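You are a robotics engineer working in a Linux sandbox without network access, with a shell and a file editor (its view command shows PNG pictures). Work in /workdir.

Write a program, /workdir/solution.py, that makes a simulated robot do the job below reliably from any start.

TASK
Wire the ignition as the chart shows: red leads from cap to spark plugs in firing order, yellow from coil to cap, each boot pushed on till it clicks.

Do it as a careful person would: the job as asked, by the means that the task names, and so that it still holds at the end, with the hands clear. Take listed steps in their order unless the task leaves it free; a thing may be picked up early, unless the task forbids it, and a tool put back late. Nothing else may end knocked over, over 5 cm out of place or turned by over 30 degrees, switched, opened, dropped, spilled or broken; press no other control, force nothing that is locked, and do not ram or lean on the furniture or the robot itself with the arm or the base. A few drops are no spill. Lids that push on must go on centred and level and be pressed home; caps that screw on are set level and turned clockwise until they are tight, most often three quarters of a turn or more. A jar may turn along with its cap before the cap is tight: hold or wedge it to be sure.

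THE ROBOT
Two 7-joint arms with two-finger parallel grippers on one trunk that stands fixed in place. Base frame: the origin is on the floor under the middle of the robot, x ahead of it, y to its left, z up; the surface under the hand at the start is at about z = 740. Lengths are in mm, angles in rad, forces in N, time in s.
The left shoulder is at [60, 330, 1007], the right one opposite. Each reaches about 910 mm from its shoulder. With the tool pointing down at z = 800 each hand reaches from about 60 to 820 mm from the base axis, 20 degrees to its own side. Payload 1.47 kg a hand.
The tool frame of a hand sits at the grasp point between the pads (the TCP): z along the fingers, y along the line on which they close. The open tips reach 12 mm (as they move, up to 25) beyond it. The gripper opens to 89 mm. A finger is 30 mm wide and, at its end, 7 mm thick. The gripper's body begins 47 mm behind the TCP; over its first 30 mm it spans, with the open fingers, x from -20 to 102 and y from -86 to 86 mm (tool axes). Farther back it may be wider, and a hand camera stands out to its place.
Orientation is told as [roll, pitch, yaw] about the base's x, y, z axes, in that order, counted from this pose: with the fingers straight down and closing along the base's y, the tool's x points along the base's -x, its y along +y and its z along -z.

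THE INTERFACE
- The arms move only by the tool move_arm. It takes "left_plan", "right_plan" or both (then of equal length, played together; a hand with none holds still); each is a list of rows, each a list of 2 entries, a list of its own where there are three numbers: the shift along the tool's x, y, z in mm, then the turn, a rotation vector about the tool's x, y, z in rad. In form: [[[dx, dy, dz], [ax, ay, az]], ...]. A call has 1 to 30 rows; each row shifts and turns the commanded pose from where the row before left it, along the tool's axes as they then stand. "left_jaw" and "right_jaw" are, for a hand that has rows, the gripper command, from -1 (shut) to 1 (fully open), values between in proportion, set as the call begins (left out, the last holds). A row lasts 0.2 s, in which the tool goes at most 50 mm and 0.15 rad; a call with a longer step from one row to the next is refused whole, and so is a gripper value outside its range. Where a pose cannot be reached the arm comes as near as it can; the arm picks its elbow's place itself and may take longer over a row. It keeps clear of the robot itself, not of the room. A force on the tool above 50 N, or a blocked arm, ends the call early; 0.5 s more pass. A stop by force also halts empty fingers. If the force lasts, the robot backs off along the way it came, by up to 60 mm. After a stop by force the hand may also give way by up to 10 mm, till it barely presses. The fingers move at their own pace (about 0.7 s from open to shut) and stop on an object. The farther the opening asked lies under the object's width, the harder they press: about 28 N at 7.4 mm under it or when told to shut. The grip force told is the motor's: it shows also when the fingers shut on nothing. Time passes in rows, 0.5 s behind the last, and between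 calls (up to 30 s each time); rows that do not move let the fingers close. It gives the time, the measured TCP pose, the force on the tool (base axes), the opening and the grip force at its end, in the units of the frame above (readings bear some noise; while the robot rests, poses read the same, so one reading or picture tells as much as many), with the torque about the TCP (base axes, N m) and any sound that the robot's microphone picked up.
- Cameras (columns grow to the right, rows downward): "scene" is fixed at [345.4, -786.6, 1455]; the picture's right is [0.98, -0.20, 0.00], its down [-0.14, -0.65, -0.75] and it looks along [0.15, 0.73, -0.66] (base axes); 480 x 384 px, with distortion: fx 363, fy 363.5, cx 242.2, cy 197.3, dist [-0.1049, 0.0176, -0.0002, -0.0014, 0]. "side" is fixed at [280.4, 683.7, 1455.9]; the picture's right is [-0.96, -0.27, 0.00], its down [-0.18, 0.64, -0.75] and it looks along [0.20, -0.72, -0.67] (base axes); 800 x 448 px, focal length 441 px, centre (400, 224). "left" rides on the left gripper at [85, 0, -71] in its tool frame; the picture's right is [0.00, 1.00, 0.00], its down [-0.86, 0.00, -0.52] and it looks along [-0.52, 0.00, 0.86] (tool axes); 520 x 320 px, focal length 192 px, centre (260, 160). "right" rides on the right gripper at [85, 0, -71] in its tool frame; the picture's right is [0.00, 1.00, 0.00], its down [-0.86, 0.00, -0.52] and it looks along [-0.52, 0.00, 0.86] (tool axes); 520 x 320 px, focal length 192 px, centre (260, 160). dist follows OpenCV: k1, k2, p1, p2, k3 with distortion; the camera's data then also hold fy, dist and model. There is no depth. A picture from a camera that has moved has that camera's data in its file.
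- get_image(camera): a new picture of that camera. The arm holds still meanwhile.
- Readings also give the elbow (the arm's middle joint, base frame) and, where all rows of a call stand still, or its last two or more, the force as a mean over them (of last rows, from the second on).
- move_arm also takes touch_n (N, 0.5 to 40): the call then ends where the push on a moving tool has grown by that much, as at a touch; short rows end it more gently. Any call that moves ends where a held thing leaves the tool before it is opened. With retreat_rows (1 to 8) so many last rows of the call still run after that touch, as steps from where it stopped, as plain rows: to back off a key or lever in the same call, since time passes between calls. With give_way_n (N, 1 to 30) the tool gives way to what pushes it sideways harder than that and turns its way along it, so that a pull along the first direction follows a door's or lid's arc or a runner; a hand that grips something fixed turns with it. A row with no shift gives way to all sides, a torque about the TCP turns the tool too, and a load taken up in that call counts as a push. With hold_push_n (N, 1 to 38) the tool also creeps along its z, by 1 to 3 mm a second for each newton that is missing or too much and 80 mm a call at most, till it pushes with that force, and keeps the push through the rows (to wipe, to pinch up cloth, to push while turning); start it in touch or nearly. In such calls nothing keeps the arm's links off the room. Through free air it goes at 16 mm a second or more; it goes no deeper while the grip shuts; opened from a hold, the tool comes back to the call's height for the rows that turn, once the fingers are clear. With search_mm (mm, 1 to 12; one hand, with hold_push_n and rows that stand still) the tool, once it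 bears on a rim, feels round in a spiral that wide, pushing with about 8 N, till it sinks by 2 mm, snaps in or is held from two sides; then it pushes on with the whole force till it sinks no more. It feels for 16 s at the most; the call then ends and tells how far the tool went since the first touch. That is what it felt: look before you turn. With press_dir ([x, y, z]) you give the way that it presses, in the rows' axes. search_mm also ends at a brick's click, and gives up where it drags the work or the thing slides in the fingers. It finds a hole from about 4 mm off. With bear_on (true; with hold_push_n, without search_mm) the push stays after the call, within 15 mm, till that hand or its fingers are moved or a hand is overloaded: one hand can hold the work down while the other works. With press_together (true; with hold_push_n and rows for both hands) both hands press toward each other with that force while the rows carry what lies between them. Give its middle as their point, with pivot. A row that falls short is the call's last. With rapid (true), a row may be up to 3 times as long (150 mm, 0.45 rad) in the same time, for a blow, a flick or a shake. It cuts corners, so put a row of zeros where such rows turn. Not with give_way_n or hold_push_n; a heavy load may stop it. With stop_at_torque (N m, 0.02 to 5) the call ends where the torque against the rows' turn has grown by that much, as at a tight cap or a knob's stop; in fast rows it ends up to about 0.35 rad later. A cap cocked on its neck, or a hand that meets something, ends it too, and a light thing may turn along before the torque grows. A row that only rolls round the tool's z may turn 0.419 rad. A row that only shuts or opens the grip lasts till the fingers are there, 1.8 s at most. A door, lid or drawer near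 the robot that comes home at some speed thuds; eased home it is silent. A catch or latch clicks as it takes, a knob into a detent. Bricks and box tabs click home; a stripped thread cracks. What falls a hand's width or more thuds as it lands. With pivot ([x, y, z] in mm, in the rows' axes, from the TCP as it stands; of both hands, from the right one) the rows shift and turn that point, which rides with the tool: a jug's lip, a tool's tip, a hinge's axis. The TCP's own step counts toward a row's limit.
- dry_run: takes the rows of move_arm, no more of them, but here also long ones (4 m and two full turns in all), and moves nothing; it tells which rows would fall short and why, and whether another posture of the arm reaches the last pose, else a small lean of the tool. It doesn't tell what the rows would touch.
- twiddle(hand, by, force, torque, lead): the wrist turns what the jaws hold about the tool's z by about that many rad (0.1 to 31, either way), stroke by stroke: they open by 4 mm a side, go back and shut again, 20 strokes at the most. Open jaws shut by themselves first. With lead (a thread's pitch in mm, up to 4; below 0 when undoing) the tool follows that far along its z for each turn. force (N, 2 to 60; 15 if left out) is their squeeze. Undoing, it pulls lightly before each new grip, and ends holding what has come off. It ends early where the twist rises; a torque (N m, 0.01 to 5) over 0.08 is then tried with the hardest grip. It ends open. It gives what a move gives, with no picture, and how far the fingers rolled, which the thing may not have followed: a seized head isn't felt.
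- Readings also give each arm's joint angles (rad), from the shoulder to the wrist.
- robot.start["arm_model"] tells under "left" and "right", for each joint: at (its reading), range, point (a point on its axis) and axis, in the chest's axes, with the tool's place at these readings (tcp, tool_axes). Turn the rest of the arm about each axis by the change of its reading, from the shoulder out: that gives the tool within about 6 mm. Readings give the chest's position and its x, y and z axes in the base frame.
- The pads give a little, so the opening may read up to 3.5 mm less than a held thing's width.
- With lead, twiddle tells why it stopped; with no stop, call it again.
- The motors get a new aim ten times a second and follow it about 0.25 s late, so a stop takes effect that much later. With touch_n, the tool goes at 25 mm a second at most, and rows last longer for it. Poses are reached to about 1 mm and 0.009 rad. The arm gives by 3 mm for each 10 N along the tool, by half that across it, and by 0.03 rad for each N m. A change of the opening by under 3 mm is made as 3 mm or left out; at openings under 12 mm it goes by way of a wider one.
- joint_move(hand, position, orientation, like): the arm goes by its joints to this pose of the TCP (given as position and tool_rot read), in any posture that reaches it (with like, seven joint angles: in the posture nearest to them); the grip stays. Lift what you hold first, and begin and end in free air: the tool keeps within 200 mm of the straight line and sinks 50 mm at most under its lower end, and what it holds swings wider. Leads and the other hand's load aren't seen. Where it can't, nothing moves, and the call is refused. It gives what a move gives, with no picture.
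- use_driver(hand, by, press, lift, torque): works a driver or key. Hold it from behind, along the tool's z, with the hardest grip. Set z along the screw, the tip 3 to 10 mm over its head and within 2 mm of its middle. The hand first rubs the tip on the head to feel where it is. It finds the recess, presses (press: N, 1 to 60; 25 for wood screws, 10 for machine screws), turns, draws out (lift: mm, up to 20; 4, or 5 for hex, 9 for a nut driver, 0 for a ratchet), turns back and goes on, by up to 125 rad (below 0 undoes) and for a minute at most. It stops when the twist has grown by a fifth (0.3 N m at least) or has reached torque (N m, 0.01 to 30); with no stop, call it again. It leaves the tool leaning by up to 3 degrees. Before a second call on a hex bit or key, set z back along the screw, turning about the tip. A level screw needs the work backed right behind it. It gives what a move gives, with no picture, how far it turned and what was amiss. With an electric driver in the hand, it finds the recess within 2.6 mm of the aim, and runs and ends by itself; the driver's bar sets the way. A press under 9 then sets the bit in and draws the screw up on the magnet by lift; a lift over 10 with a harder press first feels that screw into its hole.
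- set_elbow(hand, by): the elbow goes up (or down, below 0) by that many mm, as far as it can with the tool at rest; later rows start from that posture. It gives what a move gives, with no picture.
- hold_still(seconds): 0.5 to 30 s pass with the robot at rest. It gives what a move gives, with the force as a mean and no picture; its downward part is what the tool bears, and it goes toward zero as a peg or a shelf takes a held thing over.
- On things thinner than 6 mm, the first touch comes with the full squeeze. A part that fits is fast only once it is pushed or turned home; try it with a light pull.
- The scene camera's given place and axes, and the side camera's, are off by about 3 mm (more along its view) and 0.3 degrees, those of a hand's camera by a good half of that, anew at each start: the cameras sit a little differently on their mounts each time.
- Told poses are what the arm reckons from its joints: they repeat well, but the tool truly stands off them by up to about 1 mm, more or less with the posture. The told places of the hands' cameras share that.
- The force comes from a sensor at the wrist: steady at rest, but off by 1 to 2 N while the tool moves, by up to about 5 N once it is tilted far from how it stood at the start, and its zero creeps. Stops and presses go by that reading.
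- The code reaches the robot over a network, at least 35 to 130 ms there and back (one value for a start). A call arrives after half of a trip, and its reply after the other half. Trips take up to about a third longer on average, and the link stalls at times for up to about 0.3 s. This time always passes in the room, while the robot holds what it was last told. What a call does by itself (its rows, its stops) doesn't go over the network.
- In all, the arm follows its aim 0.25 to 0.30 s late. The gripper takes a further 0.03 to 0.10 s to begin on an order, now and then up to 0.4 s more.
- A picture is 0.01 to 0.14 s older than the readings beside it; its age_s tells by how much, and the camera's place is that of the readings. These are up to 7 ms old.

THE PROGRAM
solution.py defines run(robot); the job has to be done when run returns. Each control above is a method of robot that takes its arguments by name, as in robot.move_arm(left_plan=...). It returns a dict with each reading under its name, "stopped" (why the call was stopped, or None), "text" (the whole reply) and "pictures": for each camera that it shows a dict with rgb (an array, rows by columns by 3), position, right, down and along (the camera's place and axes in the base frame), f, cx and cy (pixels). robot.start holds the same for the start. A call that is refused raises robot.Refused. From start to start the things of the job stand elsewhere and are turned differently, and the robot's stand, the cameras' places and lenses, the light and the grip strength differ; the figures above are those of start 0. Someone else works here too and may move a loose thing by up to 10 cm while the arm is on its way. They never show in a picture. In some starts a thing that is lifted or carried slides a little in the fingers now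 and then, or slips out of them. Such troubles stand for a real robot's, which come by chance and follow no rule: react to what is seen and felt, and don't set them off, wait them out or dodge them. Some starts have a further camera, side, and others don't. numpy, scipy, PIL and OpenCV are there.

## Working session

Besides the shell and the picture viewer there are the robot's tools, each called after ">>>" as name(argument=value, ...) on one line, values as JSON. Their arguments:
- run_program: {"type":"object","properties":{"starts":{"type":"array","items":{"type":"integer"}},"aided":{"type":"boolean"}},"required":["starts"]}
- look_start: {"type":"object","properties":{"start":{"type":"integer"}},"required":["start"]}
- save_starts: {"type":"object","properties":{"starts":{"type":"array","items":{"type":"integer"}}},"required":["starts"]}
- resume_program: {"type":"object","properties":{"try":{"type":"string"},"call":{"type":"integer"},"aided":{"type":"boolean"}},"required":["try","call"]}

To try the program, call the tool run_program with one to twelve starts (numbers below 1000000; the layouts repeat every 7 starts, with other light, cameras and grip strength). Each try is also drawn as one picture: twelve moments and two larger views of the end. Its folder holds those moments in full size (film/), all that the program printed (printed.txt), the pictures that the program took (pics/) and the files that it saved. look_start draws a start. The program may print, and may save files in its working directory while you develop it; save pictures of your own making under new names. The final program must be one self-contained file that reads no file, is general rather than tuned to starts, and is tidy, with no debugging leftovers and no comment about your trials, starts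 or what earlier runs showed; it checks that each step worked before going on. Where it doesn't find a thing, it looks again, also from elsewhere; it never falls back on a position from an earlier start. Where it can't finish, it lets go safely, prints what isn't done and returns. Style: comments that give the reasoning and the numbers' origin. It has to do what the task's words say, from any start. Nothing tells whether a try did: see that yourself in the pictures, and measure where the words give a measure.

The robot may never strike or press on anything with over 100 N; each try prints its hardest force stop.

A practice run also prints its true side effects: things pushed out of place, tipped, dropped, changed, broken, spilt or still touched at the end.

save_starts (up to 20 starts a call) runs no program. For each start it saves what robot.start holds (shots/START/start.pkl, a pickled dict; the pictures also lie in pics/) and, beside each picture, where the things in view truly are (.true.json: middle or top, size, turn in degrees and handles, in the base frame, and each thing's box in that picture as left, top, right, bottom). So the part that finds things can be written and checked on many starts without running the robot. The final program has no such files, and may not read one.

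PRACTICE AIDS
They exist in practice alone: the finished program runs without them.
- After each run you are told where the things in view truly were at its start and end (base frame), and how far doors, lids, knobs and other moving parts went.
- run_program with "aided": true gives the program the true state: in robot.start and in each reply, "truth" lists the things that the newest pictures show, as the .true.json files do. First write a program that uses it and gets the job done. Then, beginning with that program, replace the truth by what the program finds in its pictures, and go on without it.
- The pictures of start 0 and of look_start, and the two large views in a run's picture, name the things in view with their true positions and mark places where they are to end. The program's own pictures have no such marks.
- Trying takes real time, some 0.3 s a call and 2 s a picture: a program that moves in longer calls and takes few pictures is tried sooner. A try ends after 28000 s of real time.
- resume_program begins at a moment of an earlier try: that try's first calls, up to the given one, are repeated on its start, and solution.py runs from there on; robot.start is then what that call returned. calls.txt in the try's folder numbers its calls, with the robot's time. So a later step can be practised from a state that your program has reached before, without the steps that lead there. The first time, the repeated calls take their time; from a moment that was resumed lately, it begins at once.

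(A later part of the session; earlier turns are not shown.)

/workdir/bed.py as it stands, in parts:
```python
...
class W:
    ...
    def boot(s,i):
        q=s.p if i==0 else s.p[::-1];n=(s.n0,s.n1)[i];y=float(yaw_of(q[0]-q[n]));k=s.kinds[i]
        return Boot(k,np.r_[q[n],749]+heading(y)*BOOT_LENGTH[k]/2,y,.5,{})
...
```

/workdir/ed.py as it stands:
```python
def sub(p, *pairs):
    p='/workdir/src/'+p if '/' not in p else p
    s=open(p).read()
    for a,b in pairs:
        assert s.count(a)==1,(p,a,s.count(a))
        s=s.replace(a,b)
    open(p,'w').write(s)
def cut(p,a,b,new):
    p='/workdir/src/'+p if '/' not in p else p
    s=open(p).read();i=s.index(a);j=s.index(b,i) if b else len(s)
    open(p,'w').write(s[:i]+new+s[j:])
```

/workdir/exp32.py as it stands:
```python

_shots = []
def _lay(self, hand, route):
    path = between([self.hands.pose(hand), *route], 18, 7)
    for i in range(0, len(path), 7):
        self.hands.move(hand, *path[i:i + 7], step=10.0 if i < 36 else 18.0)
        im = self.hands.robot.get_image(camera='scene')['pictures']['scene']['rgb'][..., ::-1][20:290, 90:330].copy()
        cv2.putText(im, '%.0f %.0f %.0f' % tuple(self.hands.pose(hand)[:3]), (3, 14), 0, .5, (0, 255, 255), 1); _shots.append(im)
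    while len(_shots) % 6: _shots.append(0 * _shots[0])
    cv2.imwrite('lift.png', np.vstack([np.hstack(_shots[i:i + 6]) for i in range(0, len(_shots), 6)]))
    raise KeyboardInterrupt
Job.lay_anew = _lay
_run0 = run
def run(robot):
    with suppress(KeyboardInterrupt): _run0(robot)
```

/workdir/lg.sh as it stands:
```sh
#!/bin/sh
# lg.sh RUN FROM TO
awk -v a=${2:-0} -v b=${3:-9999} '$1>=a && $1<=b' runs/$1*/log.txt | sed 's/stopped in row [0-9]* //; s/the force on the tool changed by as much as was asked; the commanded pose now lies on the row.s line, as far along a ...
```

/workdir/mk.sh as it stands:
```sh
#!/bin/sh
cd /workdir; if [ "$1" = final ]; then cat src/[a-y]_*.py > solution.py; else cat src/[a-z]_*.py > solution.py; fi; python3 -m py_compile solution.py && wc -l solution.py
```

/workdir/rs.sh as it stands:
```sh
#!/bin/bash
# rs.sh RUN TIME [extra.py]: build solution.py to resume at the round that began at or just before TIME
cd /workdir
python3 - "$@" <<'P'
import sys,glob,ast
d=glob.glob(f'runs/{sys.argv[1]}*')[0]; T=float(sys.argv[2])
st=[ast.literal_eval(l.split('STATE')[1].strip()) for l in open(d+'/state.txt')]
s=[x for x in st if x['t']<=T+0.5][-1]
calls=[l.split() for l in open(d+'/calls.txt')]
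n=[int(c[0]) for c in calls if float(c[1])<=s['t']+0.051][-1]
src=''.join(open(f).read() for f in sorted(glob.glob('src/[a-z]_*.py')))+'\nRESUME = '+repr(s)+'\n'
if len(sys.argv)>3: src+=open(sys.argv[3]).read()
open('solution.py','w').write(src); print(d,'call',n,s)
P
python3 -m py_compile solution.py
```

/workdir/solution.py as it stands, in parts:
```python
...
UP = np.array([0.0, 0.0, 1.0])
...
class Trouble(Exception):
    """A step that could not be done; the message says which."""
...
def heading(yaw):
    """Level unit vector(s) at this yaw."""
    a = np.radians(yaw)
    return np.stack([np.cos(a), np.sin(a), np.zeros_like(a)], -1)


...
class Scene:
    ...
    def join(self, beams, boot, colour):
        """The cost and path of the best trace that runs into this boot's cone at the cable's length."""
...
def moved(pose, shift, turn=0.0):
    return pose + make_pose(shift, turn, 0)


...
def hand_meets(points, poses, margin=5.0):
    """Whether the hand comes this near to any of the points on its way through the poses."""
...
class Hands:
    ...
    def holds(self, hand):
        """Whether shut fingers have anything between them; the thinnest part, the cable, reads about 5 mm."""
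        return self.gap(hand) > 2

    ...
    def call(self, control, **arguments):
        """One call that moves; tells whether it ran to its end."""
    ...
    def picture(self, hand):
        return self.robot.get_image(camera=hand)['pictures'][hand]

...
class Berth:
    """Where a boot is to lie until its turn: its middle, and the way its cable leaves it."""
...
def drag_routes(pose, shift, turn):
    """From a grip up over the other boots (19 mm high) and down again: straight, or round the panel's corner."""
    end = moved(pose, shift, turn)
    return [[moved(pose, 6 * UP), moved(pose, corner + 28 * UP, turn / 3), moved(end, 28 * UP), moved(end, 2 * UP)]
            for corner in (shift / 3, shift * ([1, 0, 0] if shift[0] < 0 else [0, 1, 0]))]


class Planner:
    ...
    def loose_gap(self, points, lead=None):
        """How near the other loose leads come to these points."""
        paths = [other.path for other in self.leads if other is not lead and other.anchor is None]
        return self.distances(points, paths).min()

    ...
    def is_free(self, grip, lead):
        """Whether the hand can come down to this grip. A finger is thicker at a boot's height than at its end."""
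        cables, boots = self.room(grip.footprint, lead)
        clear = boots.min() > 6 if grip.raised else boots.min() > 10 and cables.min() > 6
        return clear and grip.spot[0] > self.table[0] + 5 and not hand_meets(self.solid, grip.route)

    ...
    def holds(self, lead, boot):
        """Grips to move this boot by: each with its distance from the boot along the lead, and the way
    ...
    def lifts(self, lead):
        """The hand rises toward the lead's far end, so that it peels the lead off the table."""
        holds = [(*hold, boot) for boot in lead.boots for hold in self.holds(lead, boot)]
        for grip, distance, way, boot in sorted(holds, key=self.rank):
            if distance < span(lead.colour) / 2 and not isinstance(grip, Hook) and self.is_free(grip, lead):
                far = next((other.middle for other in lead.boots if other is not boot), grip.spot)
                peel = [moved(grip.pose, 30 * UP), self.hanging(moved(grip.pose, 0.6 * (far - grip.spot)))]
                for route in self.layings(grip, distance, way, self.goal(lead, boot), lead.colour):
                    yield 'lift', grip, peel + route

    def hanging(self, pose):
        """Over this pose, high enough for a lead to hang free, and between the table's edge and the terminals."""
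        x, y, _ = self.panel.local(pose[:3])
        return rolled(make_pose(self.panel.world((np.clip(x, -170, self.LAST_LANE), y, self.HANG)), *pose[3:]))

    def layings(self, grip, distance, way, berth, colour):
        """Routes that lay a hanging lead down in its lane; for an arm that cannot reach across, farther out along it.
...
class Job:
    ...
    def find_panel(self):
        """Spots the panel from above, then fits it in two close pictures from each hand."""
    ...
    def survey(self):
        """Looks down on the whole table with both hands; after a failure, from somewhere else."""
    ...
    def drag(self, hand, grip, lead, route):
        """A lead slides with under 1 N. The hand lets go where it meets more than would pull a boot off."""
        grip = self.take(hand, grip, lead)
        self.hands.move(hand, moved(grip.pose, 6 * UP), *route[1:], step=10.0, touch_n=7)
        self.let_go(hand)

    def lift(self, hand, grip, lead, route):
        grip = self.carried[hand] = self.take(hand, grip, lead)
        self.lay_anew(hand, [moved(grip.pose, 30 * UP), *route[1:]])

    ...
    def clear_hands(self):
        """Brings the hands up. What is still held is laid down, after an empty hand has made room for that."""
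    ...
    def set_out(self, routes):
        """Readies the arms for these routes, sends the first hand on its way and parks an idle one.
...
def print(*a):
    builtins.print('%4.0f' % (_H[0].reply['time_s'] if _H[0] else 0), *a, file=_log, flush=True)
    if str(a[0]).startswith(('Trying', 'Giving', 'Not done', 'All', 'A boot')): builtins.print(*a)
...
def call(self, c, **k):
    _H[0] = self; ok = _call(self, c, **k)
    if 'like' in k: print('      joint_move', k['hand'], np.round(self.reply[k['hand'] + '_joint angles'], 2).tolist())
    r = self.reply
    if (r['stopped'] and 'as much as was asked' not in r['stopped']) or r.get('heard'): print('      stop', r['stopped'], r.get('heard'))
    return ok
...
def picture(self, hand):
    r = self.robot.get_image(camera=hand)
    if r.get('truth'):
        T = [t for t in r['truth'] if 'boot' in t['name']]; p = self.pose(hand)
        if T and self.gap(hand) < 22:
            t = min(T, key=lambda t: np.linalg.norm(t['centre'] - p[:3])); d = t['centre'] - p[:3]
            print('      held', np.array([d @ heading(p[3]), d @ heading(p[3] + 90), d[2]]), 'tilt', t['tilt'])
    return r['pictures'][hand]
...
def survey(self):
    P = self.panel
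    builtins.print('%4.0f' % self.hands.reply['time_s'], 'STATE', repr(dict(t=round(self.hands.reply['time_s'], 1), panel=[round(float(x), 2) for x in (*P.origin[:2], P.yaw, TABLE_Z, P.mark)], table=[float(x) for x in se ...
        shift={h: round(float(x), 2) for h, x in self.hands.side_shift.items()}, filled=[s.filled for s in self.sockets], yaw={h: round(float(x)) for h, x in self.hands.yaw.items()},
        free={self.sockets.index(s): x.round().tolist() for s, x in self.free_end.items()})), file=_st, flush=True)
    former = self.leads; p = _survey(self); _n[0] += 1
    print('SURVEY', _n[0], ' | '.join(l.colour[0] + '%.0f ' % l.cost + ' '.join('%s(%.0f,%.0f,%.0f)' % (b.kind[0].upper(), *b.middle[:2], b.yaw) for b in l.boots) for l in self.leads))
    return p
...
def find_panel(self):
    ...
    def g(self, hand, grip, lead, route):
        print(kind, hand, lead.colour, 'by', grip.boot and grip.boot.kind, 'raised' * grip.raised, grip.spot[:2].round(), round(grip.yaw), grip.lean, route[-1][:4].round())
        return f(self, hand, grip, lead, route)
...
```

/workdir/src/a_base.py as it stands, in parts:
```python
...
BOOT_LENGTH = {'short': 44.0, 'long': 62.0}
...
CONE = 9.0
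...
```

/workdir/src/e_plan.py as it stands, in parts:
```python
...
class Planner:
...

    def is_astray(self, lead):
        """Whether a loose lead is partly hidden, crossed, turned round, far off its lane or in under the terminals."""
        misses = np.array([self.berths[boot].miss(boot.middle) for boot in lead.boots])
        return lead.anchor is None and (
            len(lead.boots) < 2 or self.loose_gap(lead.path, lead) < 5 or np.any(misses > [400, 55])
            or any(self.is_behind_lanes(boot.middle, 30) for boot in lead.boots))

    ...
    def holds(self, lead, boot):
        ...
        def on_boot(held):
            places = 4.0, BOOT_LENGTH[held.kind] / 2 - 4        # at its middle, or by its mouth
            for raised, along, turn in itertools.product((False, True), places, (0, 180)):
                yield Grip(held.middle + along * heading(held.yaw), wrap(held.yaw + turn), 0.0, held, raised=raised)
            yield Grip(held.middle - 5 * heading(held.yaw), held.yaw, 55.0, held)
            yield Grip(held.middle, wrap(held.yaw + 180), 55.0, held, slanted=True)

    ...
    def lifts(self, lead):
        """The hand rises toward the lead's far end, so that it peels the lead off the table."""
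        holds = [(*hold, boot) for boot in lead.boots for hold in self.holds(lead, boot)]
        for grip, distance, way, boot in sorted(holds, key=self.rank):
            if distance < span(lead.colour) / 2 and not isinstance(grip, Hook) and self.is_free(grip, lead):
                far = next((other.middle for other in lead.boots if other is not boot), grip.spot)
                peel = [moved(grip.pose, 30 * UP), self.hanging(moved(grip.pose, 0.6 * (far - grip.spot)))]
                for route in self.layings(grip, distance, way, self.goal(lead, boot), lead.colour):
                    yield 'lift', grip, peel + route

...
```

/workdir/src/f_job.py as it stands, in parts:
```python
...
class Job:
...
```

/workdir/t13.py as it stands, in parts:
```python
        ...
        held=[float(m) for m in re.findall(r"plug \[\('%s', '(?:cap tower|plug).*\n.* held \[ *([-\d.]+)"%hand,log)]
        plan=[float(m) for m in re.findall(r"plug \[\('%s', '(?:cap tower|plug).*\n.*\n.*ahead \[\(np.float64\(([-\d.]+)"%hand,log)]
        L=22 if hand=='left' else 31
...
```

>>> resume_program(try="058_start3", call=141, aided=true)

```text
start 3: the program ran to its end; ended at 356 s after 35 calls; force stops 0; side effects: ig lead0 b on the floor; ig lead0 a is still touched; ig lead1 b is still touched; picture: runs/059_start3/film.png
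truly, at the start (base frame, mm): red plug lead middle [319.0, 9.0, 745.0]; short boot middle [317.0, 269.0, 750.0], turned -180.0 degrees; long boot middle [321.0, -260.0, 749.0], turned 1.0 degrees; red plug lead middle [375.0, -91.0, 745.0]; short boot middle [384.0, 169.0, 750.0], turned 178.0 degrees; long boot middle [367.0, -360.0, 749.0], turned -2.0 degrees; red plug lead middle [562.0, -98.0, 745.0]; short boot middle [571.0, 162.0, 750.0], turned 178.0 degrees; long boot middle [552.0, -367.0, 749.0], turned -4.0 degrees; red plug lead middle [461.0, -13.0, 745.0]; short boot middle [463.0, 247.0, 750.0], turned 180.0 degrees; long boot middle [461.0, -282.0, 749.0], turned 0.0 degrees; yellow coil lead middle [529.0, -76.0, 745.0]; short boot middle [516.0, 109.0, 750.0], turned 7.0 degrees; short boot middle [537.0, -261.0, 750.0], turned 5.0 degrees
truly, at the end (base frame, mm): red plug lead middle [221.0, 155.0, 76.0]; short boot middle [-5.0, 94.0, 150.0], turned -88.0 degrees; long boot middle [410.0, 314.0, 9.0], turned 140.0 degrees; red plug lead middle [336.0, -144.0, 745.0]; short boot middle [334.0, 116.0, 750.0], turned 0.0 degrees; long boot middle [335.0, -413.0, 751.0], turned 151.0 degrees; red plug lead middle [562.0, -98.0, 745.0]; short boot middle [571.0, 162.0, 750.0], turned 177.0 degrees; long boot middle [552.0, -367.0, 749.0], turned -3.0 degrees; red plug lead middle [466.0, 53.0, 745.0]; short boot middle [470.0, 312.0, 750.0], turned 176.0 degrees; long boot middle [446.0, -214.0, 749.0], turned -10.0 degrees; yellow coil lead middle [535.0, 436.0, 745.0]; short boot middle [356.0, 480.0, 750.0], turned 78.0 degrees; short boot middle [715.0, 391.0, 750.0], turned 81.0 degrees; black pulley middle [455.0, 845.0, 753.0],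 turned -90.0 degrees
```

View /workdir/runs/059_start3/lift.png

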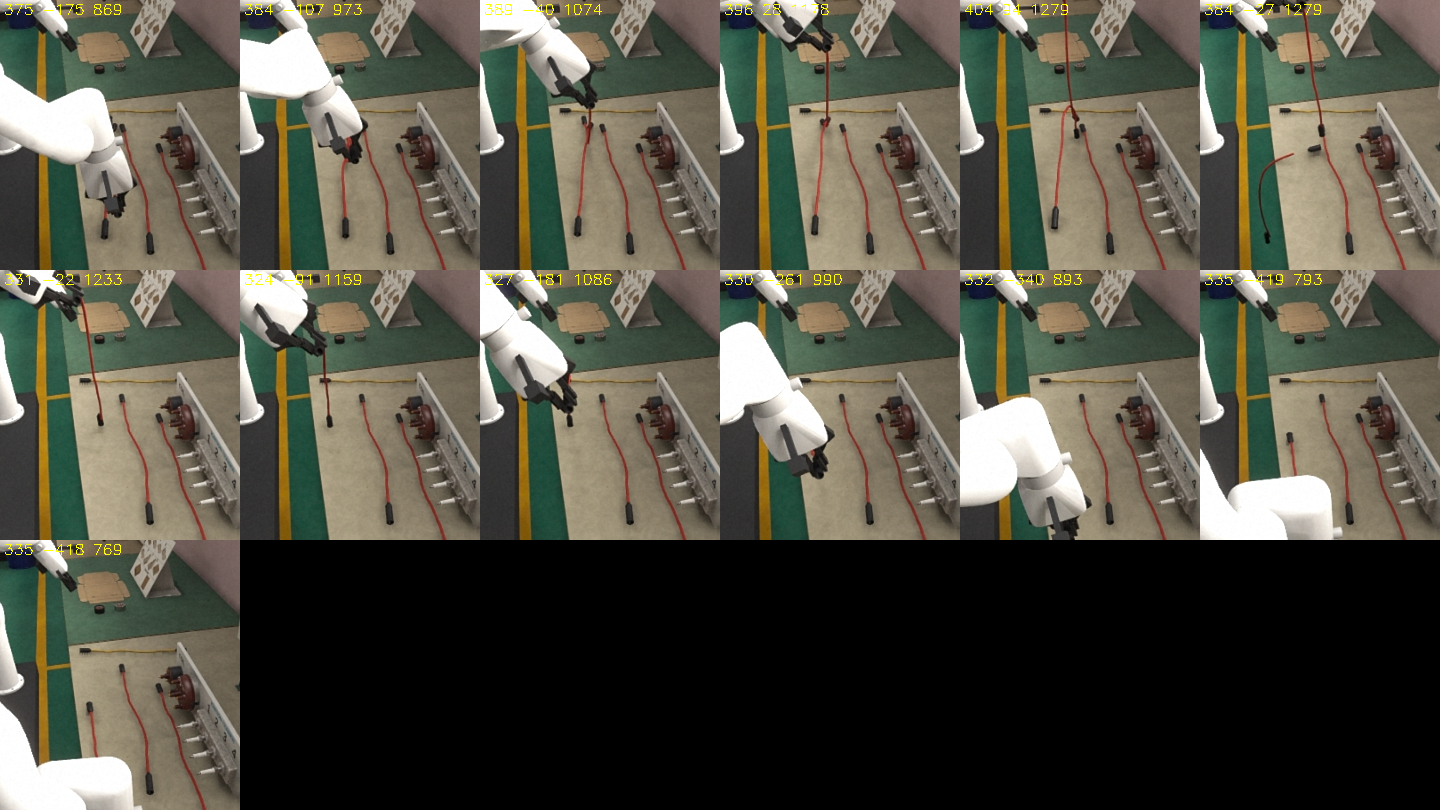

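```bash
cd /workdir; ./lg.sh 058_start0 560 1330 230 | grep -v "joint_move\|no reach\|sunk\|snap\|pop" | sed 's/ | y.*//; s/| r-[0-9] [SL](3[23][0-9][^|]*//' | cut -c1-130
```

```text
 563 lift left red by short  [527. 309.] 90 0.0 [469. 188. 768.  90.]
 614 SURVEY 18 r-6 L(425,-417,-91) S(419,115,92) | r-5 S(378,126,90) L(382,-406,-86) | r2 S(468,186,90) L(486,-345,-87)
 620 drag right red by long  [ 486. -349.] -87 0.0 [ 471. -420.  768.  -90.]
 636 SURVEY 19 r-5 S(419,115,92) L(425,-416,-92) | r-5 L(382,-406,-87) S(378,126,90) | r3 S(470,112,89) L(473,-419,-88)
 640 plug [('left', 'cap tower for plug 4', [470.0, 112.0, 750.0], 89)]
 667 SURVEY 20 r-7 S(419,115,92) L(426,-417,-88) | r-5 S(378,126,89) L(382,-405,-86) | r2 L(478,-418,-72)
 674 plug [('right', 'plug 4', [478.0, -418.0, 749.0], -72)]
 700 SURVEY 21 r-6 L(426,-417,-89) S(419,116,93) | r-6 S(379,126,89) L(382,-406,-86) 
 707 plug [('left', 'cap tower for plug 2', [419.0, 116.0, 750.0], 93)]
 733 SURVEY 22 r-6 S(378,126,90) L(383,-405,-87) | r5 L(405,-357,-79)
 733 Trying again: the lead for the plug 2 cannot be gripped
 737 SURVEY 23 r-6 S(378,126,90) L(382,-404,-88) | r5 L(405,-357,-79)
 737 take back cap tower for plug 2
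 794 SURVEY 24 r-6 S(379,126,89) L(382,-405,-84) | r2 S(430,184,77) L(395,-341,-83)
 798 drag right red by long raised [ 396. -345.] -83 0.0 [ 426. -420.  774.  -90.]
 814 SURVEY 25 r-5 S(379,126,90) L(383,-405,-84) | r3 S(409,112,82) L(427,-418,-82)
 818 drag left red by short raised [411. 130.] 82 0.0 [423. 142. 774.  90.]
 833 SURVEY 26 r-6 S(378,127,89) L(383,-405,-85) | r-6 S(421,127,86) L(419,-402,-80) 
 839 plug [('left', 'cap tower for plug 2', [421.0, 127.0, 750.0], 86)]
 865 SURVEY 27 r-6 S(379,127,89) L(383,-405,-86) | r4 L(403,-361,-81)
 865 Trying again: the lead for the plug 2 cannot be gripped
 868 SURVEY 28 r-6 S(378,127,90) L(383,-404,-86) | r4 L(403,-361,-81)
 868 take back cap tower for plug 2
 927 SURVEY 29 r-7 S(379,127,90) L(383,-404,-84) | r1 S(423,186,83) L(390,-341,-83)
 931 drag right red by long raised [ 391. -345.] -83 0.0 [ 426. -420.  774.  -90.]
 948 SURVEY 30 r-6 S(380,124,89) L(383,-407,-85) | r3 S(406,112,83) L(427,-417,-82)
 952 drag left red by None  [401.  58.] -90 0.0 [423.  70. 766. -90.]
 966 SURVEY 31 r-6 S(421,124,86) L(422,-405,-81) | r-5 S(379,124,88) L(383,-407,-84) 
 970 plug [('left', 'cap tower for plug 2', [421.0, 124.0, 750.0], 86)]
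 995 SURVEY 32 r-6 S(379,124,86) L(383,-406,-86) | r4 L(405,-363,-80)
 995 Trying again: the lead for the plug 2 cannot be gripped
 998 SURVEY 33 r-5 S(379,125,89) L(383,-406,-86) | r5 L(405,-363,-80)
 998 take back cap tower for plug 2
1057 SURVEY 34 r-6 L(382,-406,-83) S(379,125,87) | r1 L(390,-341,-82) S(424,185,80)
1062 drag right red by long raised [ 390. -345.] -82 0.0 [ 426. -420.  774.  -90.]
1080 SURVEY 35 r-5 S(380,126,88) L(383,-406,-84) | r2 S(410,112,82) L(430,-417,-80)
1086 drag left red by short raised [411. 116.] 82 0.0 [423. 128. 774.  90.]
1102 SURVEY 36 r-6 S(417,125,88) L(420,-404,-81) | r-5 S(379,125,87) L(382,-405,-83) 
1108 plug [('left', 'cap tower for plug 2', [417.0, 125.0, 750.0], 88)]
1134 SURVEY 37 r-5 L(383,-406,-84) S(379,125,87) | r4 L(404,-358,-78)
1134 Trying again: the lead for the plug 2 cannot be gripped
1136 SURVEY 38 r-6 S(380,125,88) L(382,-405,-85) | r5 L(404,-358,-78)
1136 take back cap tower for plug 2
1196 SURVEY 39 r-6 L(383,-405,-84) S(380,126,88) | r2 S(422,188,82) L(389,-339,-83)
1201 drag right red by long raised [ 389. -343.] -83 0.0 [ 426. -420.  774.  -90.]
1218 SURVEY 40 r-5 S(380,124,88) L(383,-407,-83) | r2 S(407,111,84) L(429,-418,-81)
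1222 drag left red by None  [403.  58.] -91 0.0 [423.  70. 766. -90.]
1241 SURVEY 41 r-6 S(422,123,84) L(425,-406,-81) | r-5 S(380,125,88) L(383,-406,-84) 
1245 plug [('left', 'cap tower for plug 2', [422.0, 123.0, 750.0], 84)]
1270 SURVEY 42 r-6 S(380,124,86) L(383,-406,-84) | r5 L(407,-361,-79)
1275 drag right red by long raised [ 408. -365.] -79 0.0 [ 478. -384.  774.  -68.]
1290 SURVEY 43 r-5 S(380,124,86) L(383,-406,-83) | r7 L(474,-374,-69)
1297 plug [('right', 'plug 2', [474.0, -374.0, 749.0], -69)]
1324 SURVEY 44 r-6 L(383,-407,-84) S(380,125,86) 
```

```bash
cd /workdir; python3 - <<'E'
from ed import *
sub('e_plan.py',
("""            places = 4.0, BOOT_LENGTH[held.kind] / 2 - 4        # at its middle, or by its mouth
""",
"""            half = BOOT_LENGTH[held.kind] / 2
            places = 4.0, half - 4, CONE + 6 - half             # at its middle, by its mouth, or by its cone
"""))
E
python3 t25.py 055_start69 047_start6 '[(13,3,1),(25,3,0),(28,3,0)]' | sed 's/np.float64//g' | grep -v SURVEY; python3 off.py 058_start0 | tr ' ' '\n' | grep -E '@(733|865|995|1134)$' | tr '\n' ' '
```

```text
  chore red [ 397. -354.] astray False room 2 work [(1.0), (11.0)]
     drag [ 395. -338.] -83 0.0 True True [ 472. -366.  774.  -68.] [(1.0), (24.0)]
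     drag [ 395. -338.] 97 0.0 True True [ 472. -366.  774.  112.] [(1.0), (24.0)]
  chore red [ 402. -363.] astray False room 1 work [(2.0), (3.0)]
     drag [ 398. -348.] -74 0.0 True True [ 472. -366.  774.  -68.] [(2.0), (12.0)]
     drag [ 398. -348.] 106 0.0 True True [ 472. -366.  774.  112.] [(2.0), (12.0)]
  chore red [ 406. -360.] astray False room 2 work [(7.0), (7.0)]
     drag [ 407. -364.] -80 0.0 True True [ 479. -384.  774.  -68.] [(8.0), (6.0)]
     drag [ 407. -364.] 100 0.0 True True [ 479. -384.  774.  112.] [(8.0), (6.0)]
     drag [ 403. -344.] -80 0.0 True True [ 472. -366.  774.  -68.] [(6.0), (18.0)]
22:351@733 27:423@865 32:493@995 37:566@1134 
```

```bash
cd /workdir; cat > exp33.py <<'E'

_round0 = Job.round
def _round1(self, socket):
    if sum(s.filled for s in self.sockets) >= 4: raise KeyboardInterrupt
    return _round0(self, socket)
Job.round = _round1
_run0 = run
def run(robot):
    with suppress(KeyboardInterrupt): _run0(robot)
E
./rs.sh 058_start0 733 exp33.py | cut -c1-60
```

```text
runs/058_start0 call 351 {'t': 733.4, 'panel': [559.38, 24.7
```

>>> resume_program(try="058_start0", call=351, aided=true)

```text
start 0: the program ran to its end; ended at 788 s after 38 calls; force stops 0; side effects: none; picture: runs/060_start0/film.png
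truly, at the start (base frame, mm): red plug lead middle [321.0, 55.0, 745.0]; short boot middle [326.0, 315.0, 750.0], turned 179.0 degrees; long boot middle [315.0, -214.0, 749.0], turned -1.0 degrees; red plug lead middle [376.0, -128.0, 745.0]; short boot middle [380.0, 132.0, 750.0], turned 179.0 degrees; long boot middle [372.0, -397.0, 749.0], turned -1.0 degrees; red plug lead middle [530.0, 45.0, 745.0]; short boot middle [528.0, 305.0, 750.0], turned 179.0 degrees; long boot middle [529.0, -225.0, 749.0], turned 0.0 degrees; red plug lead middle [489.0, -101.0, 745.0]; short boot middle [549.0, 151.0, 750.0], turned -29.0 degrees; long boot middle [432.0, -364.0, 749.0], turned 168.0 degrees; yellow coil lead middle [579.0, 119.0, 745.0]; short boot middle [613.0, 301.0, 750.0], turned -9.0 degrees; short boot middle [546.0, -63.0, 750.0], turned 167.0 degrees
truly, at the end (base frame, mm): red plug lead middle [331.0, -133.0, 745.0]; short boot middle [330.0, 127.0, 750.0], turned -179.0 degrees; long boot middle [331.0, -402.0, 749.0], turned 1.0 degrees; red plug lead middle [435.0, -46.0, 784.0]; short boot middle [570.0, 60.0, 808.0], turned 110.0 degrees; long boot middle [560.0, -146.0, 803.0], turned 93.0 degrees; red plug lead middle [443.0, -121.0, 769.0]; short boot middle [570.0, 11.0, 788.0], turned 88.0 degrees; long boot middle [559.0, -258.0, 802.0], turned 91.0 degrees; red plug lead middle [377.0, -133.0, 745.0]; short boot middle [379.0, 127.0, 750.0], turned 179.0 degrees; long boot middle [381.0, -402.0, 749.0], turned 1.0 degrees; yellow coil lead middle [531.0, 435.0, 745.0]; short boot middle [352.0, 479.0, 750.0], turned 76.0 degrees; short boot middle [710.0, 389.0, 750.0], turned -107.0 degrees
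```

```bash
cd /workdir; ./lg.sh 060_start0 0 2000 230 | grep -v "joint_move\|no reach" | sed 's/ | y.*//; s/| r-[0-9] [SL](3[23][0-9][^|]*//' | cut -c1-130
```

```text
 735 SURVEY 1 r1 L(382,-406,-87) S(378,126,90) | r4 S(328,126,92) L(332,-404,-88) | r5 L(404,-357,-80)
 741 drag right red by long raised [ 402. -341.] -80 0.0 [ 470. -366.  774.  -68.]
 756 SURVEY 2 r-5 S(378,126,89) L(382,-405,-88) | r8 L(474,-375,-71)
 762 plug [('right', 'plug 2', [474.0, -375.0, 749.0], -71)]
 778    sunk, to go [13.  -0.5  0.3] [1.7, 2.2, -1.3]
 782       stop None snap
 788 SURVEY 3 r-6 S(378,126,89) L(382,-405,-88) 
```

```bash
cd /workdir; cat > exp34.py <<'E'

def do_lift(job, lead, kind, berth, share=0.6):
    P = job.planner; boot = next(b for b in lead.boots if b.kind == kind); far = next(b.middle for b in lead.boots if b is not boot)
    for grip, distance, way in sorted(P.holds(lead, boot), key=P.rank):
        if distance > 150 or isinstance(grip, Hook) or not P.is_free(grip, lead): continue
        peel = [moved(grip.pose, 30 * UP), P.hanging(moved(grip.pose, share * (far - grip.spot)))]
        for route in P.layings(grip, distance, way, berth, 'red'):
            for hand in ('right', 'left'):
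                job.deeds = []
                if not hand_meets(P.solid, grip.route + peel + route) and job.set_out({hand: grip.route + peel + route}):
                    job.lift(hand, grip, lead, peel + route); return
    raise Trouble('no lift')
def lane_at(x, y, ang=0): return Berth(('t', 't'), np.array([x, y, 740.]) - 265 * heading(90 + ang), 90 + ang)
def mine(job):
    job.survey()
    return sorted([l for l in job.leads if l.colour == 'red' and len(l.boots) == 2 and l.path[:, 0].mean() < 525], key=lambda l: l.path[:, 0].mean())
def run(robot):
    job = Job(robot); job.find_panel(); seed = int(job.hands.picture('left')['rgb'].sum()); r = np.random.default_rng(seed)
    L = mine(job); g = next(g for g, _, _ in job.planner.holds(L[0], next(b for b in L[0].boots if b.kind == 'short')))
    route = drag_routes(g.pose, np.array([-110., 0, 0]), 0)[0]; job.set_out({'left': g.route + route}); job.drag('left', g, L[0], route); job.hands.call(robot.hold_still, seconds=3)
    out = []
    for n in range(14):
        try:
            L = mine(job)
            if len(L) != 2: out.append('END %d' % len(L)); break
            if job.planner.loose_gap(L[0].path, L[0]) < 8 or L[0].path[:, 0].max() > 400: do_lift(job, L[0], 'long', lane_at(340, -120)); L = mine(job)
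            do_lift(job, L[1], 'long', lane_at(440, -100)); L = mine(job)
            d, ang, share = r.choice([80, 40, 0, -40, -80, 130]), r.choice([-1, 1]) * r.uniform(5, 11), r.choice(SHARES)
            do_lift(job, L[0], 'long', lane_at(440, -100 + d, ang)); L = mine(job)
            low, up = sorted(L, key=lambda l: abs(l.boots[0].middle[0] - l.boots[1].middle[0]))
            ends = lambda l: np.array([next(b.middle[:2] for b in l.boots if b.kind == k) for k in ('short', 'long')])
            e0, l0, m0 = ends(up), ends(low), up.path[:, 0].min()
            do_lift(job, low, 'long', lane_at(340, -150), share); L = mine(job)
            txt = 'share %.1f over %4.0f dx %4.0f %4.0f -> ' % (share, e0[0, 1] - l0[0, 1], *(e0 - l0)[:, 0])
            if len(L) < 2: out.append(txt + 'LOST'); continue
            U = max(L, key=lambda l: np.abs(ends(l)[1] - [340, -415]).max()); e1 = ends(U)
            out.append(txt + 'S %4.0f %4.0f L %4.0f %4.0f front %4.0f' % (*(e1 - e0).ravel(), min(U.path[:, 0].min(), e1[:, 0].min()) - min(m0, e0[:, 0].min())))
        except (Trouble, StopIteration, ValueError, IndexError) as t:
            job.failures += 1; job.clear_hands(); print('ERR', t)
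    open('res.txt', 'w').write('\n'.join(out) + '\n')
SHARES = [0.6, 0.25]
E
cat src/[a-z]_*.py exp34.py > solution.py; python3 -m py_compile solution.py && echo ok
```

```text
ok
```

>>> run_program(starts=[3,10,17,24], aided=true)

```text
start 3: the program ran to its end; ended at 1555 s after 579 calls; force stops 0; side effects: ig lead0 a on the floor; ig lead0 b on the floor; picture: runs/061_start3/film.png
truly, at the start (base frame, mm): red plug lead middle [319.0, 9.0, 745.0]; short boot middle [317.0, 269.0, 750.0], turned -180.0 degrees; long boot middle [321.0, -260.0, 749.0], turned 1.0 degrees; red plug lead middle [375.0, -91.0, 745.0]; short boot middle [384.0, 169.0, 750.0], turned 178.0 degrees; long boot middle [367.0, -360.0, 749.0], turned -2.0 degrees; red plug lead middle [562.0, -98.0, 745.0]; short boot middle [571.0, 162.0, 750.0], turned 178.0 degrees; long boot middle [552.0, -367.0, 749.0], turned -4.0 degrees; red plug lead middle [461.0, -13.0, 745.0]; short boot middle [463.0, 247.0, 750.0], turned 180.0 degrees; long boot middle [461.0, -282.0, 749.0], turned 0.0 degrees; yellow coil lead middle [529.0, -76.0, 745.0]; short boot middle [516.0, 109.0, 750.0], turned 7.0 degrees; short boot middle [537.0, -261.0, 750.0], turned 5.0 degrees
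truly, at the end (base frame, mm): red plug lead middle [156.0, -358.0, 5.0]; short boot middle [361.0, -480.0, 10.0], turned 77.0 degrees; long boot middle [75.0, -129.0, 9.0], turned 175.0 degrees; red plug lead middle [343.0, -145.0, 745.0]; short boot middle [354.0, 115.0, 751.0], turned -156.0 degrees; long boot middle [339.0, -414.0, 750.0], turned -12.0 degrees; red plug lead middle [562.0, -98.0, 745.0]; short boot middle [570.0, 162.0, 750.0], turned 177.0 degrees; long boot middle [552.0, -367.0, 749.0], turned -3.0 degrees; red plug lead middle [479.0, 40.0, 746.0]; short boot middle [450.0, 299.0, 750.0], turned -171.0 degrees; long boot middle [516.0, -227.0, 749.0], turned 6.0 degrees; yellow coil lead middle [529.0, -76.0, 745.0]; short boot middle [517.0, 109.0, 750.0], turned -178.0 degrees; short boot middle [537.0, -261.0, 750.0], turned 2.0 degrees

start 10: the program ran to its end; ended at 593 s after 246 calls; force stops 0; side effects: ig lead0 a on the floor; picture: runs/061_start10/film.png
truly, at the start (base frame, mm): red plug lead middle [319.0, 9.0, 745.0]; short boot middle [317.0, 269.0, 750.0], turned -180.0 degrees; long boot middle [321.0, -260.0, 749.0], turned 1.0 degrees; red plug lead middle [375.0, -91.0, 745.0]; short boot middle [384.0, 169.0, 750.0], turned 178.0 degrees; long boot middle [367.0, -360.0, 749.0], turned -2.0 degrees; red plug lead middle [562.0, -98.0, 745.0]; short boot middle [571.0, 162.0, 750.0], turned 178.0 degrees; long boot middle [552.0, -367.0, 749.0], turned -4.0 degrees; red plug lead middle [461.0, -13.0, 745.0]; short boot middle [463.0, 247.0, 750.0], turned 180.0 degrees; long boot middle [461.0, -282.0, 749.0], turned 0.0 degrees; yellow coil lead middle [529.0, -76.0, 745.0]; short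 boot middle [516.0, 109.0, 750.0], turned 7.0 degrees; short boot middle [537.0, -261.0, 750.0], turned 5.0 degrees
truly, at the end (base frame, mm): red plug lead middle [227.0, -307.0, 25.0]; short boot middle [355.0, -530.0, 10.0], turned -150.0 degrees; long boot middle [163.0, -56.0, 55.0], turned -1.0 degrees; red plug lead middle [481.0, -86.0, 745.0]; short boot middle [463.0, 172.0, 750.0], turned -1.0 degrees; long boot middle [527.0, -351.0, 749.0], turned -169.0 degrees; red plug lead middle [562.0, -98.0, 745.0]; short boot middle [571.0, 162.0, 750.0], turned 177.0 degrees; long boot middle [552.0, -367.0, 749.0], turned -3.0 degrees; red plug lead middle [342.0, -146.0, 745.0]; short boot middle [344.0, 114.0, 750.0], turned 177.0 degrees; long boot middle [340.0, -415.0, 749.0], turned 0.0 degrees; yellow coil lead middle [529.0, -76.0, 745.0]; short boot middle [516.0, 109.0, 750.0], turned 7.0 degrees; short boot middle [537.0, -261.0, 750.0], turned 5.0 degrees

start 17: the program ran to its end; ended at 2278 s after 831 calls; force stops 0; side effects: ig lead0 a on the floor; picture: runs/061_start17/film.png
truly, at the start (base frame, mm): red plug lead middle [319.0, 9.0, 745.0]; short boot middle [317.0, 269.0, 750.0], turned -180.0 degrees; long boot middle [321.0, -260.0, 749.0], turned 1.0 degrees; red plug lead middle [375.0, -91.0, 745.0]; short boot middle [384.0, 169.0, 750.0], turned 178.0 degrees; long boot middle [367.0, -360.0, 749.0], turned -2.0 degrees; red plug lead middle [562.0, -98.0, 745.0]; short boot middle [571.0, 162.0, 750.0], turned 178.0 degrees; long boot middle [552.0, -367.0, 749.0], turned -4.0 degrees; red plug lead middle [461.0, -13.0, 745.0]; short boot middle [463.0, 247.0, 750.0], turned 180.0 degrees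; long boot middle [461.0, -282.0, 749.0], turned 0.0 degrees; yellow coil lead middle [529.0, -76.0, 745.0]; short boot middle [516.0, 109.0, 750.0], turned 7.0 degrees; short boot middle [537.0, -261.0, 750.0], turned 5.0 degrees
truly, at the end (base frame, mm): red plug lead middle [178.0, -296.0, 29.0]; short boot middle [335.0, -486.0, 10.0], turned -129.0 degrees; long boot middle [149.0, -53.0, 55.0], turned -17.0 degrees; red plug lead middle [347.0, -147.0, 745.0]; short boot middle [365.0, 113.0, 751.0], turned -160.0 degrees; long boot middle [340.0, -415.0, 750.0], turned -11.0 degrees; red plug lead middle [562.0, -98.0, 745.0]; short boot middle [570.0, 162.0, 750.0], turned 175.0 degrees; long boot middle [553.0, -367.0, 749.0], turned -2.0 degrees; red plug lead middle [426.0, -87.0, 746.0]; short boot middle [433.0, 173.0, 751.0], turned -166.0 degrees; long boot middle [411.0, -356.0, 749.0], turned -6.0 degrees; yellow coil lead middle [529.0, -76.0, 745.0]; short boot middle [516.0, 109.0, 750.0], turned 8.0 degrees; short boot middle [541.0, -260.0, 750.0], turned 8.0 degrees

start 24: the program ran to its end; ended at 227 s after 94 calls; force stops 0; side effects: ig lead0 a on the floor; picture: runs/061_start24/film.png
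truly, at the start (base frame, mm): red plug lead middle [319.0, 9.0, 745.0]; short boot middle [317.0, 269.0, 750.0], turned -180.0 degrees; long boot middle [321.0, -260.0, 749.0], turned 0.0 degrees; red plug lead middle [375.0, -92.0, 745.0]; short boot middle [384.0, 168.0, 750.0], turned 178.0 degrees; long boot middle [367.0, -360.0, 749.0], turned -2.0 degrees; red plug lead middle [562.0, -98.0, 745.0]; short boot middle [571.0, 162.0, 750.0], turned 178.0 degrees; long boot middle [552.0, -367.0, 749.0], turned -4.0 degrees; red plug lead middle [461.0, -13.0, 745.0]; short boot middle [463.0, 247.0, 750.0], turned 180.0 degrees; long boot middle [461.0, -282.0, 749.0], turned 0.0 degrees; yellow coil lead middle [529.0, -76.0, 745.0]; short boot middle [516.0, 109.0, 750.0], turned 7.0 degrees; short boot middle [537.0, -261.0, 750.0], turned 4.0 degrees
truly, at the end (base frame, mm): red plug lead middle [226.0, -287.0, 27.0]; short boot middle [392.0, -475.0, 10.0], turned -130.0 degrees; long boot middle [155.0, -44.0, 55.0], turned -2.0 degrees; red plug lead middle [483.0, -48.0, 745.0]; short boot middle [469.0, 211.0, 750.0], turned -1.0 degrees; long boot middle [530.0, -312.0, 749.0], turned -165.0 degrees; red plug lead middle [562.0, -98.0, 745.0]; short boot middle [571.0, 162.0, 750.0], turned 177.0 degrees; long boot middle [552.0, -367.0, 749.0], turned -3.0 degrees; red plug lead middle [340.0, -146.0, 745.0]; short boot middle [338.0, 114.0, 750.0], turned 179.0 degrees; long boot middle [341.0, -415.0, 749.0], turned 0.0 degrees; yellow coil lead middle [529.0, -76.0, 745.0]; short boot middle [516.0, 109.0, 750.0], turned 7.0 degrees; short boot middle [537.0, -261.0, 750.0], turned 4.0 degrees
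```

```bash
cd /workdir; cat runs/061_*/res.txt | sort -k2,2 -k4,4n; grep -h ERR runs/061_*/log.txt | cut -c6-80 | sort | uniq -c
```

```text
share 0.2 over  -81 dx   45  -28 -> S  -54    5 L   14    1 front    2
share 0.2 over  -43 dx   14  -68 -> S  -41    6 L  -18    3 front  -18
share 0.2 over   -8 dx  102  -46 -> S  -87   16 L  -11    4 front  -11
share 0.2 over   -1 dx  -35   47 -> S   22    2 L   -0   -1 front   22
share 0.2 over    7 dx   35  -44 -> S  -50    4 L   20   -4 front   20
share 0.2 over   16 dx   25  -37 -> S  -41    4 L   26   -3 front   25
share 0.2 over   17 dx   38  -50 -> S  -49    2 L   28   -5 front   23
share 0.2 over   19 dx  -37   61 -> S   36    7 L   22    4 front   36
share 0.2 over   36 dx   53  -47 -> S  -27    5 L    6   -0 front    6
share 0.2 over   37 dx  -52   45 -> S   51   10 L   44   10 front   51
share 0.2 over   39 dx  -52   30 -> S   39    3 L   30    2 front   39
share 0.2 over   40 dx  -24   31 -> S   22   -1 L   -1   -4 front   22
share 0.2 over  130 dx  -69   35 -> S   48    7 L   42    6 front   48
share 0.6 over  -85 dx   68  -20 -> S  -79   12 L  -27    6 front  -27
share 0.6 over  -79 dx  -47   29 -> S   66    8 L   56    7 front   56
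share 0.6 over  -42 dx  -27   47 -> S   23    4 L   19    4 front   23
share 0.6 over   -7 dx   61  -43 -> S -100   12 L  -26    5 front  -26
share 0.6 over   -2 dx  -25   28 -> S   39    5 L   29    4 front   39
share 0.6 over   -2 dx  -46   40 -> S   69   12 L   49   11 front   65
share 0.6 over   -2 dx  -54   46 -> S   70   13 L   42   11 front   69
share 0.6 over   -0 dx   25  -40 -> S  -68    7 L  -26    5 front  -26
share 0.6 over    5 dx   45  -54 -> S  -75   10 L   -3    4 front   -3
share 0.6 over   35 dx  -42   31 -> S   67   10 L   62   12 front   60
share 0.6 over   39 dx  -16   31 -> S   55    6 L   59   11 front   35
END 1
     15 ERR no lift
      3 ERR stopped in row 3 (right hand): the held thing left the tool; the comman
      1 ERR stopped in row 4 (right hand): the held thing left the tool; the comman
```

```bash
cd /workdir; ./rs.sh 058_start3 308 exp32.py | cut -c1-40; sed -i 's/0.6 \* (far - grip.spot)/0.25 * (far - grip.spot)/' solution.py; grep -c "0.25 \* (far" solution.py
```

```text
runs/058_start3 call 141 {'t': 301.6, 'p
1
```

>>> resume_program(try="058_start3", call=141, aided=true)

```text
start 3: the program ran to its end; ended at 353 s after 31 calls; force stops 0; side effects: ig lead1 b is still touched; picture: runs/062_start3/film.png
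truly, at the start (base frame, mm): red plug lead middle [319.0, 9.0, 745.0]; short boot middle [317.0, 269.0, 750.0], turned -180.0 degrees; long boot middle [321.0, -260.0, 749.0], turned 1.0 degrees; red plug lead middle [375.0, -91.0, 745.0]; short boot middle [384.0, 169.0, 750.0], turned 178.0 degrees; long boot middle [367.0, -360.0, 749.0], turned -2.0 degrees; red plug lead middle [562.0, -98.0, 745.0]; short boot middle [571.0, 162.0, 750.0], turned 178.0 degrees; long boot middle [552.0, -367.0, 749.0], turned -4.0 degrees; red plug lead middle [461.0, -13.0, 745.0]; short boot middle [463.0, 247.0, 750.0], turned 180.0 degrees; long boot middle [461.0, -282.0, 749.0], turned 0.0 degrees; yellow coil lead middle [529.0, -76.0, 745.0]; short boot middle [516.0, 109.0, 750.0], turned 7.0 degrees; short boot middle [537.0, -261.0, 750.0], turned 5.0 degrees
truly, at the end (base frame, mm): red plug lead middle [369.0, 96.0, 745.0]; short boot middle [421.0, 351.0, 751.0], turned -104.0 degrees; long boot middle [306.0, -166.0, 751.0], turned -116.0 degrees; red plug lead middle [333.0, -144.0, 748.0]; short boot middle [337.0, 115.0, 750.0], turned -2.0 degrees; long boot middle [335.0, -413.0, 753.0], turned 162.0 degrees; red plug lead middle [562.0, -98.0, 745.0]; short boot middle [571.0, 162.0, 750.0], turned 177.0 degrees; long boot middle [552.0, -367.0, 749.0], turned -3.0 degrees; red plug lead middle [470.0, 53.0, 745.0]; short boot middle [474.0, 313.0, 749.0], turned -180.0 degrees; long boot middle [448.0, -215.0, 749.0], turned -9.0 degrees; yellow coil lead middle [535.0, 436.0, 745.0]; short boot middle [356.0, 480.0, 750.0], turned 78.0 degrees; short boot middle [715.0, 391.0, 750.0], turned 81.0 degrees; black pulley middle [455.0, 845.0,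 753.0], turned -90.0 degrees
```

View /workdir/runs/062_start3/lift.png

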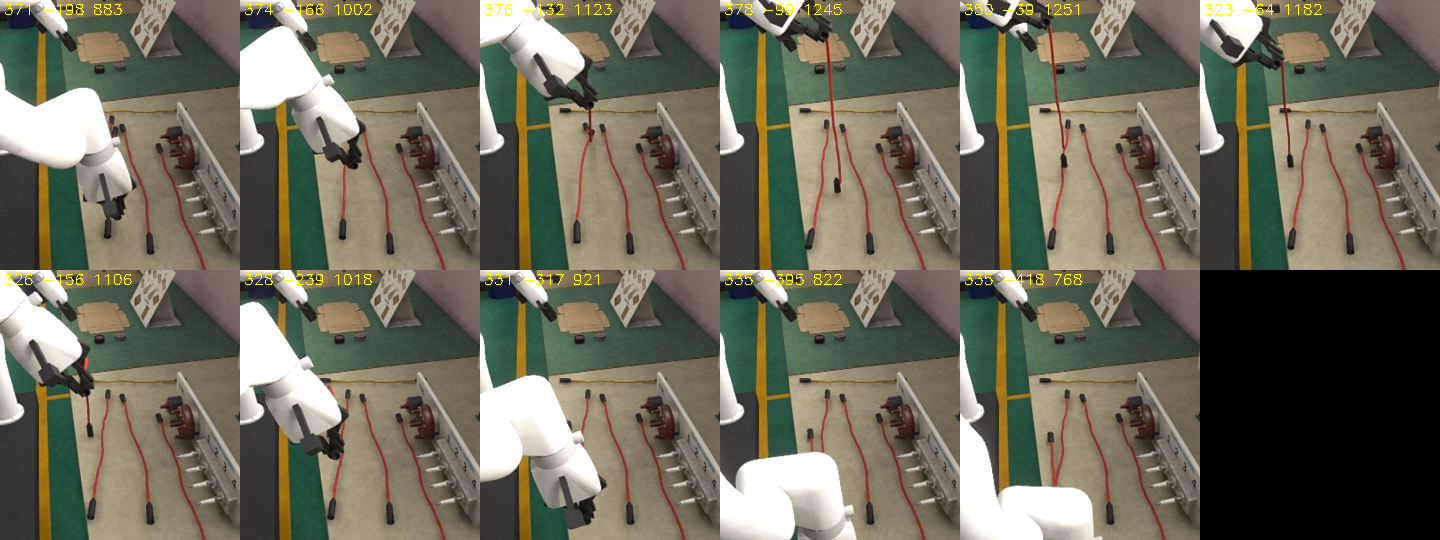

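```bash
cd /workdir; python3 - <<'E'
from ed import *
sub('e_plan.py',
('''        """The hand rises toward the lead's far end, so that it peels the lead off the table."""
        holds = [(*hold, boot) for boot in lead.boots for hold in self.holds(lead, boot)]
''',
'''        """The hand rises toward the lead's far end, so that it peels the lead off the table.

        A lead that lies across it would then be hoisted on that far boot; a steeper rise draws the boot out from
        under it. The other lead slides off to the side away from the hand, so the end nearer the edge goes first."""
        share = 0.25 if self.is_crossed(lead) else 0.6
        ends = sorted(lead.boots, key=lambda boot: boot.middle[0])
        holds = [(*hold, boot) for boot in ends for hold in self.holds(lead, boot)]
'''),
("0.6 * (far - grip.spot)", "share * (far - grip.spot)"),
("len(lead.boots) < 2 or self.loose_gap(lead.path, lead) < 5 or np.any", "len(lead.boots) < 2 or self.is_crossed(lead) or np.any"),
('''    def is_astray(self, lead):
''','''    def is_crossed(self, lead):
        return self.loose_gap(lead.path, lead) < 5

    def is_astray(self, lead):
'''),
)
E
./mk.sh final; awk 'length>120' solution.py; mkdir -p old/v10; cp src/*.py old/v10; cp solution.py old/v10/solution_final.py; timeout 500 python3 bed.py 0 24 | cut -c1-400
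```

```text
1648 solution.py
drag/lift/rake/back 2/4/0/0 5/4/0/0 5/3/0/0 6/3/1/0 6/4/0/0 3/3/0/0 6/3/0/0 12/6/0/0 3/4/0/0 6/6/0/0 4/5/1/0 4/4/2/0 2/4/0/0 7/4/0/0 7/4/4/0 5/4/5/0 5/4/0/0 4/3/0/0 5/4/0/0 4/4/2/0 6/3/6/0 5/4/2/0 2/4/2/0 5/3/0/0
[]
```

```bash
cd /workdir; python3 - <<'E'
from ed import *
sub('e_plan.py',
('''under it. The other lead slides off to the side away from the hand, so the end nearer the edge goes first."""''',
 '''under it. That lead slides off on the side where it passes the hand: so take the end nearer the edge."""'''))
E
./mk.sh final; awk 'length>120' solution.py; cp src/*.py old/v10; cp solution.py old/v10/solution_final.py; grep -n -i -E "trial|start [0-9]|run [0-9]|earlier|debug|test" solution.py
```

```text
1648 solution.py
121:    Of pictures from different poses the brightest value of each pixel is kept, which wipes out
162:    BRASS = np.array([2.6, 0.0, 0.8])       # where a brass terminal shows brightest, from its end
```

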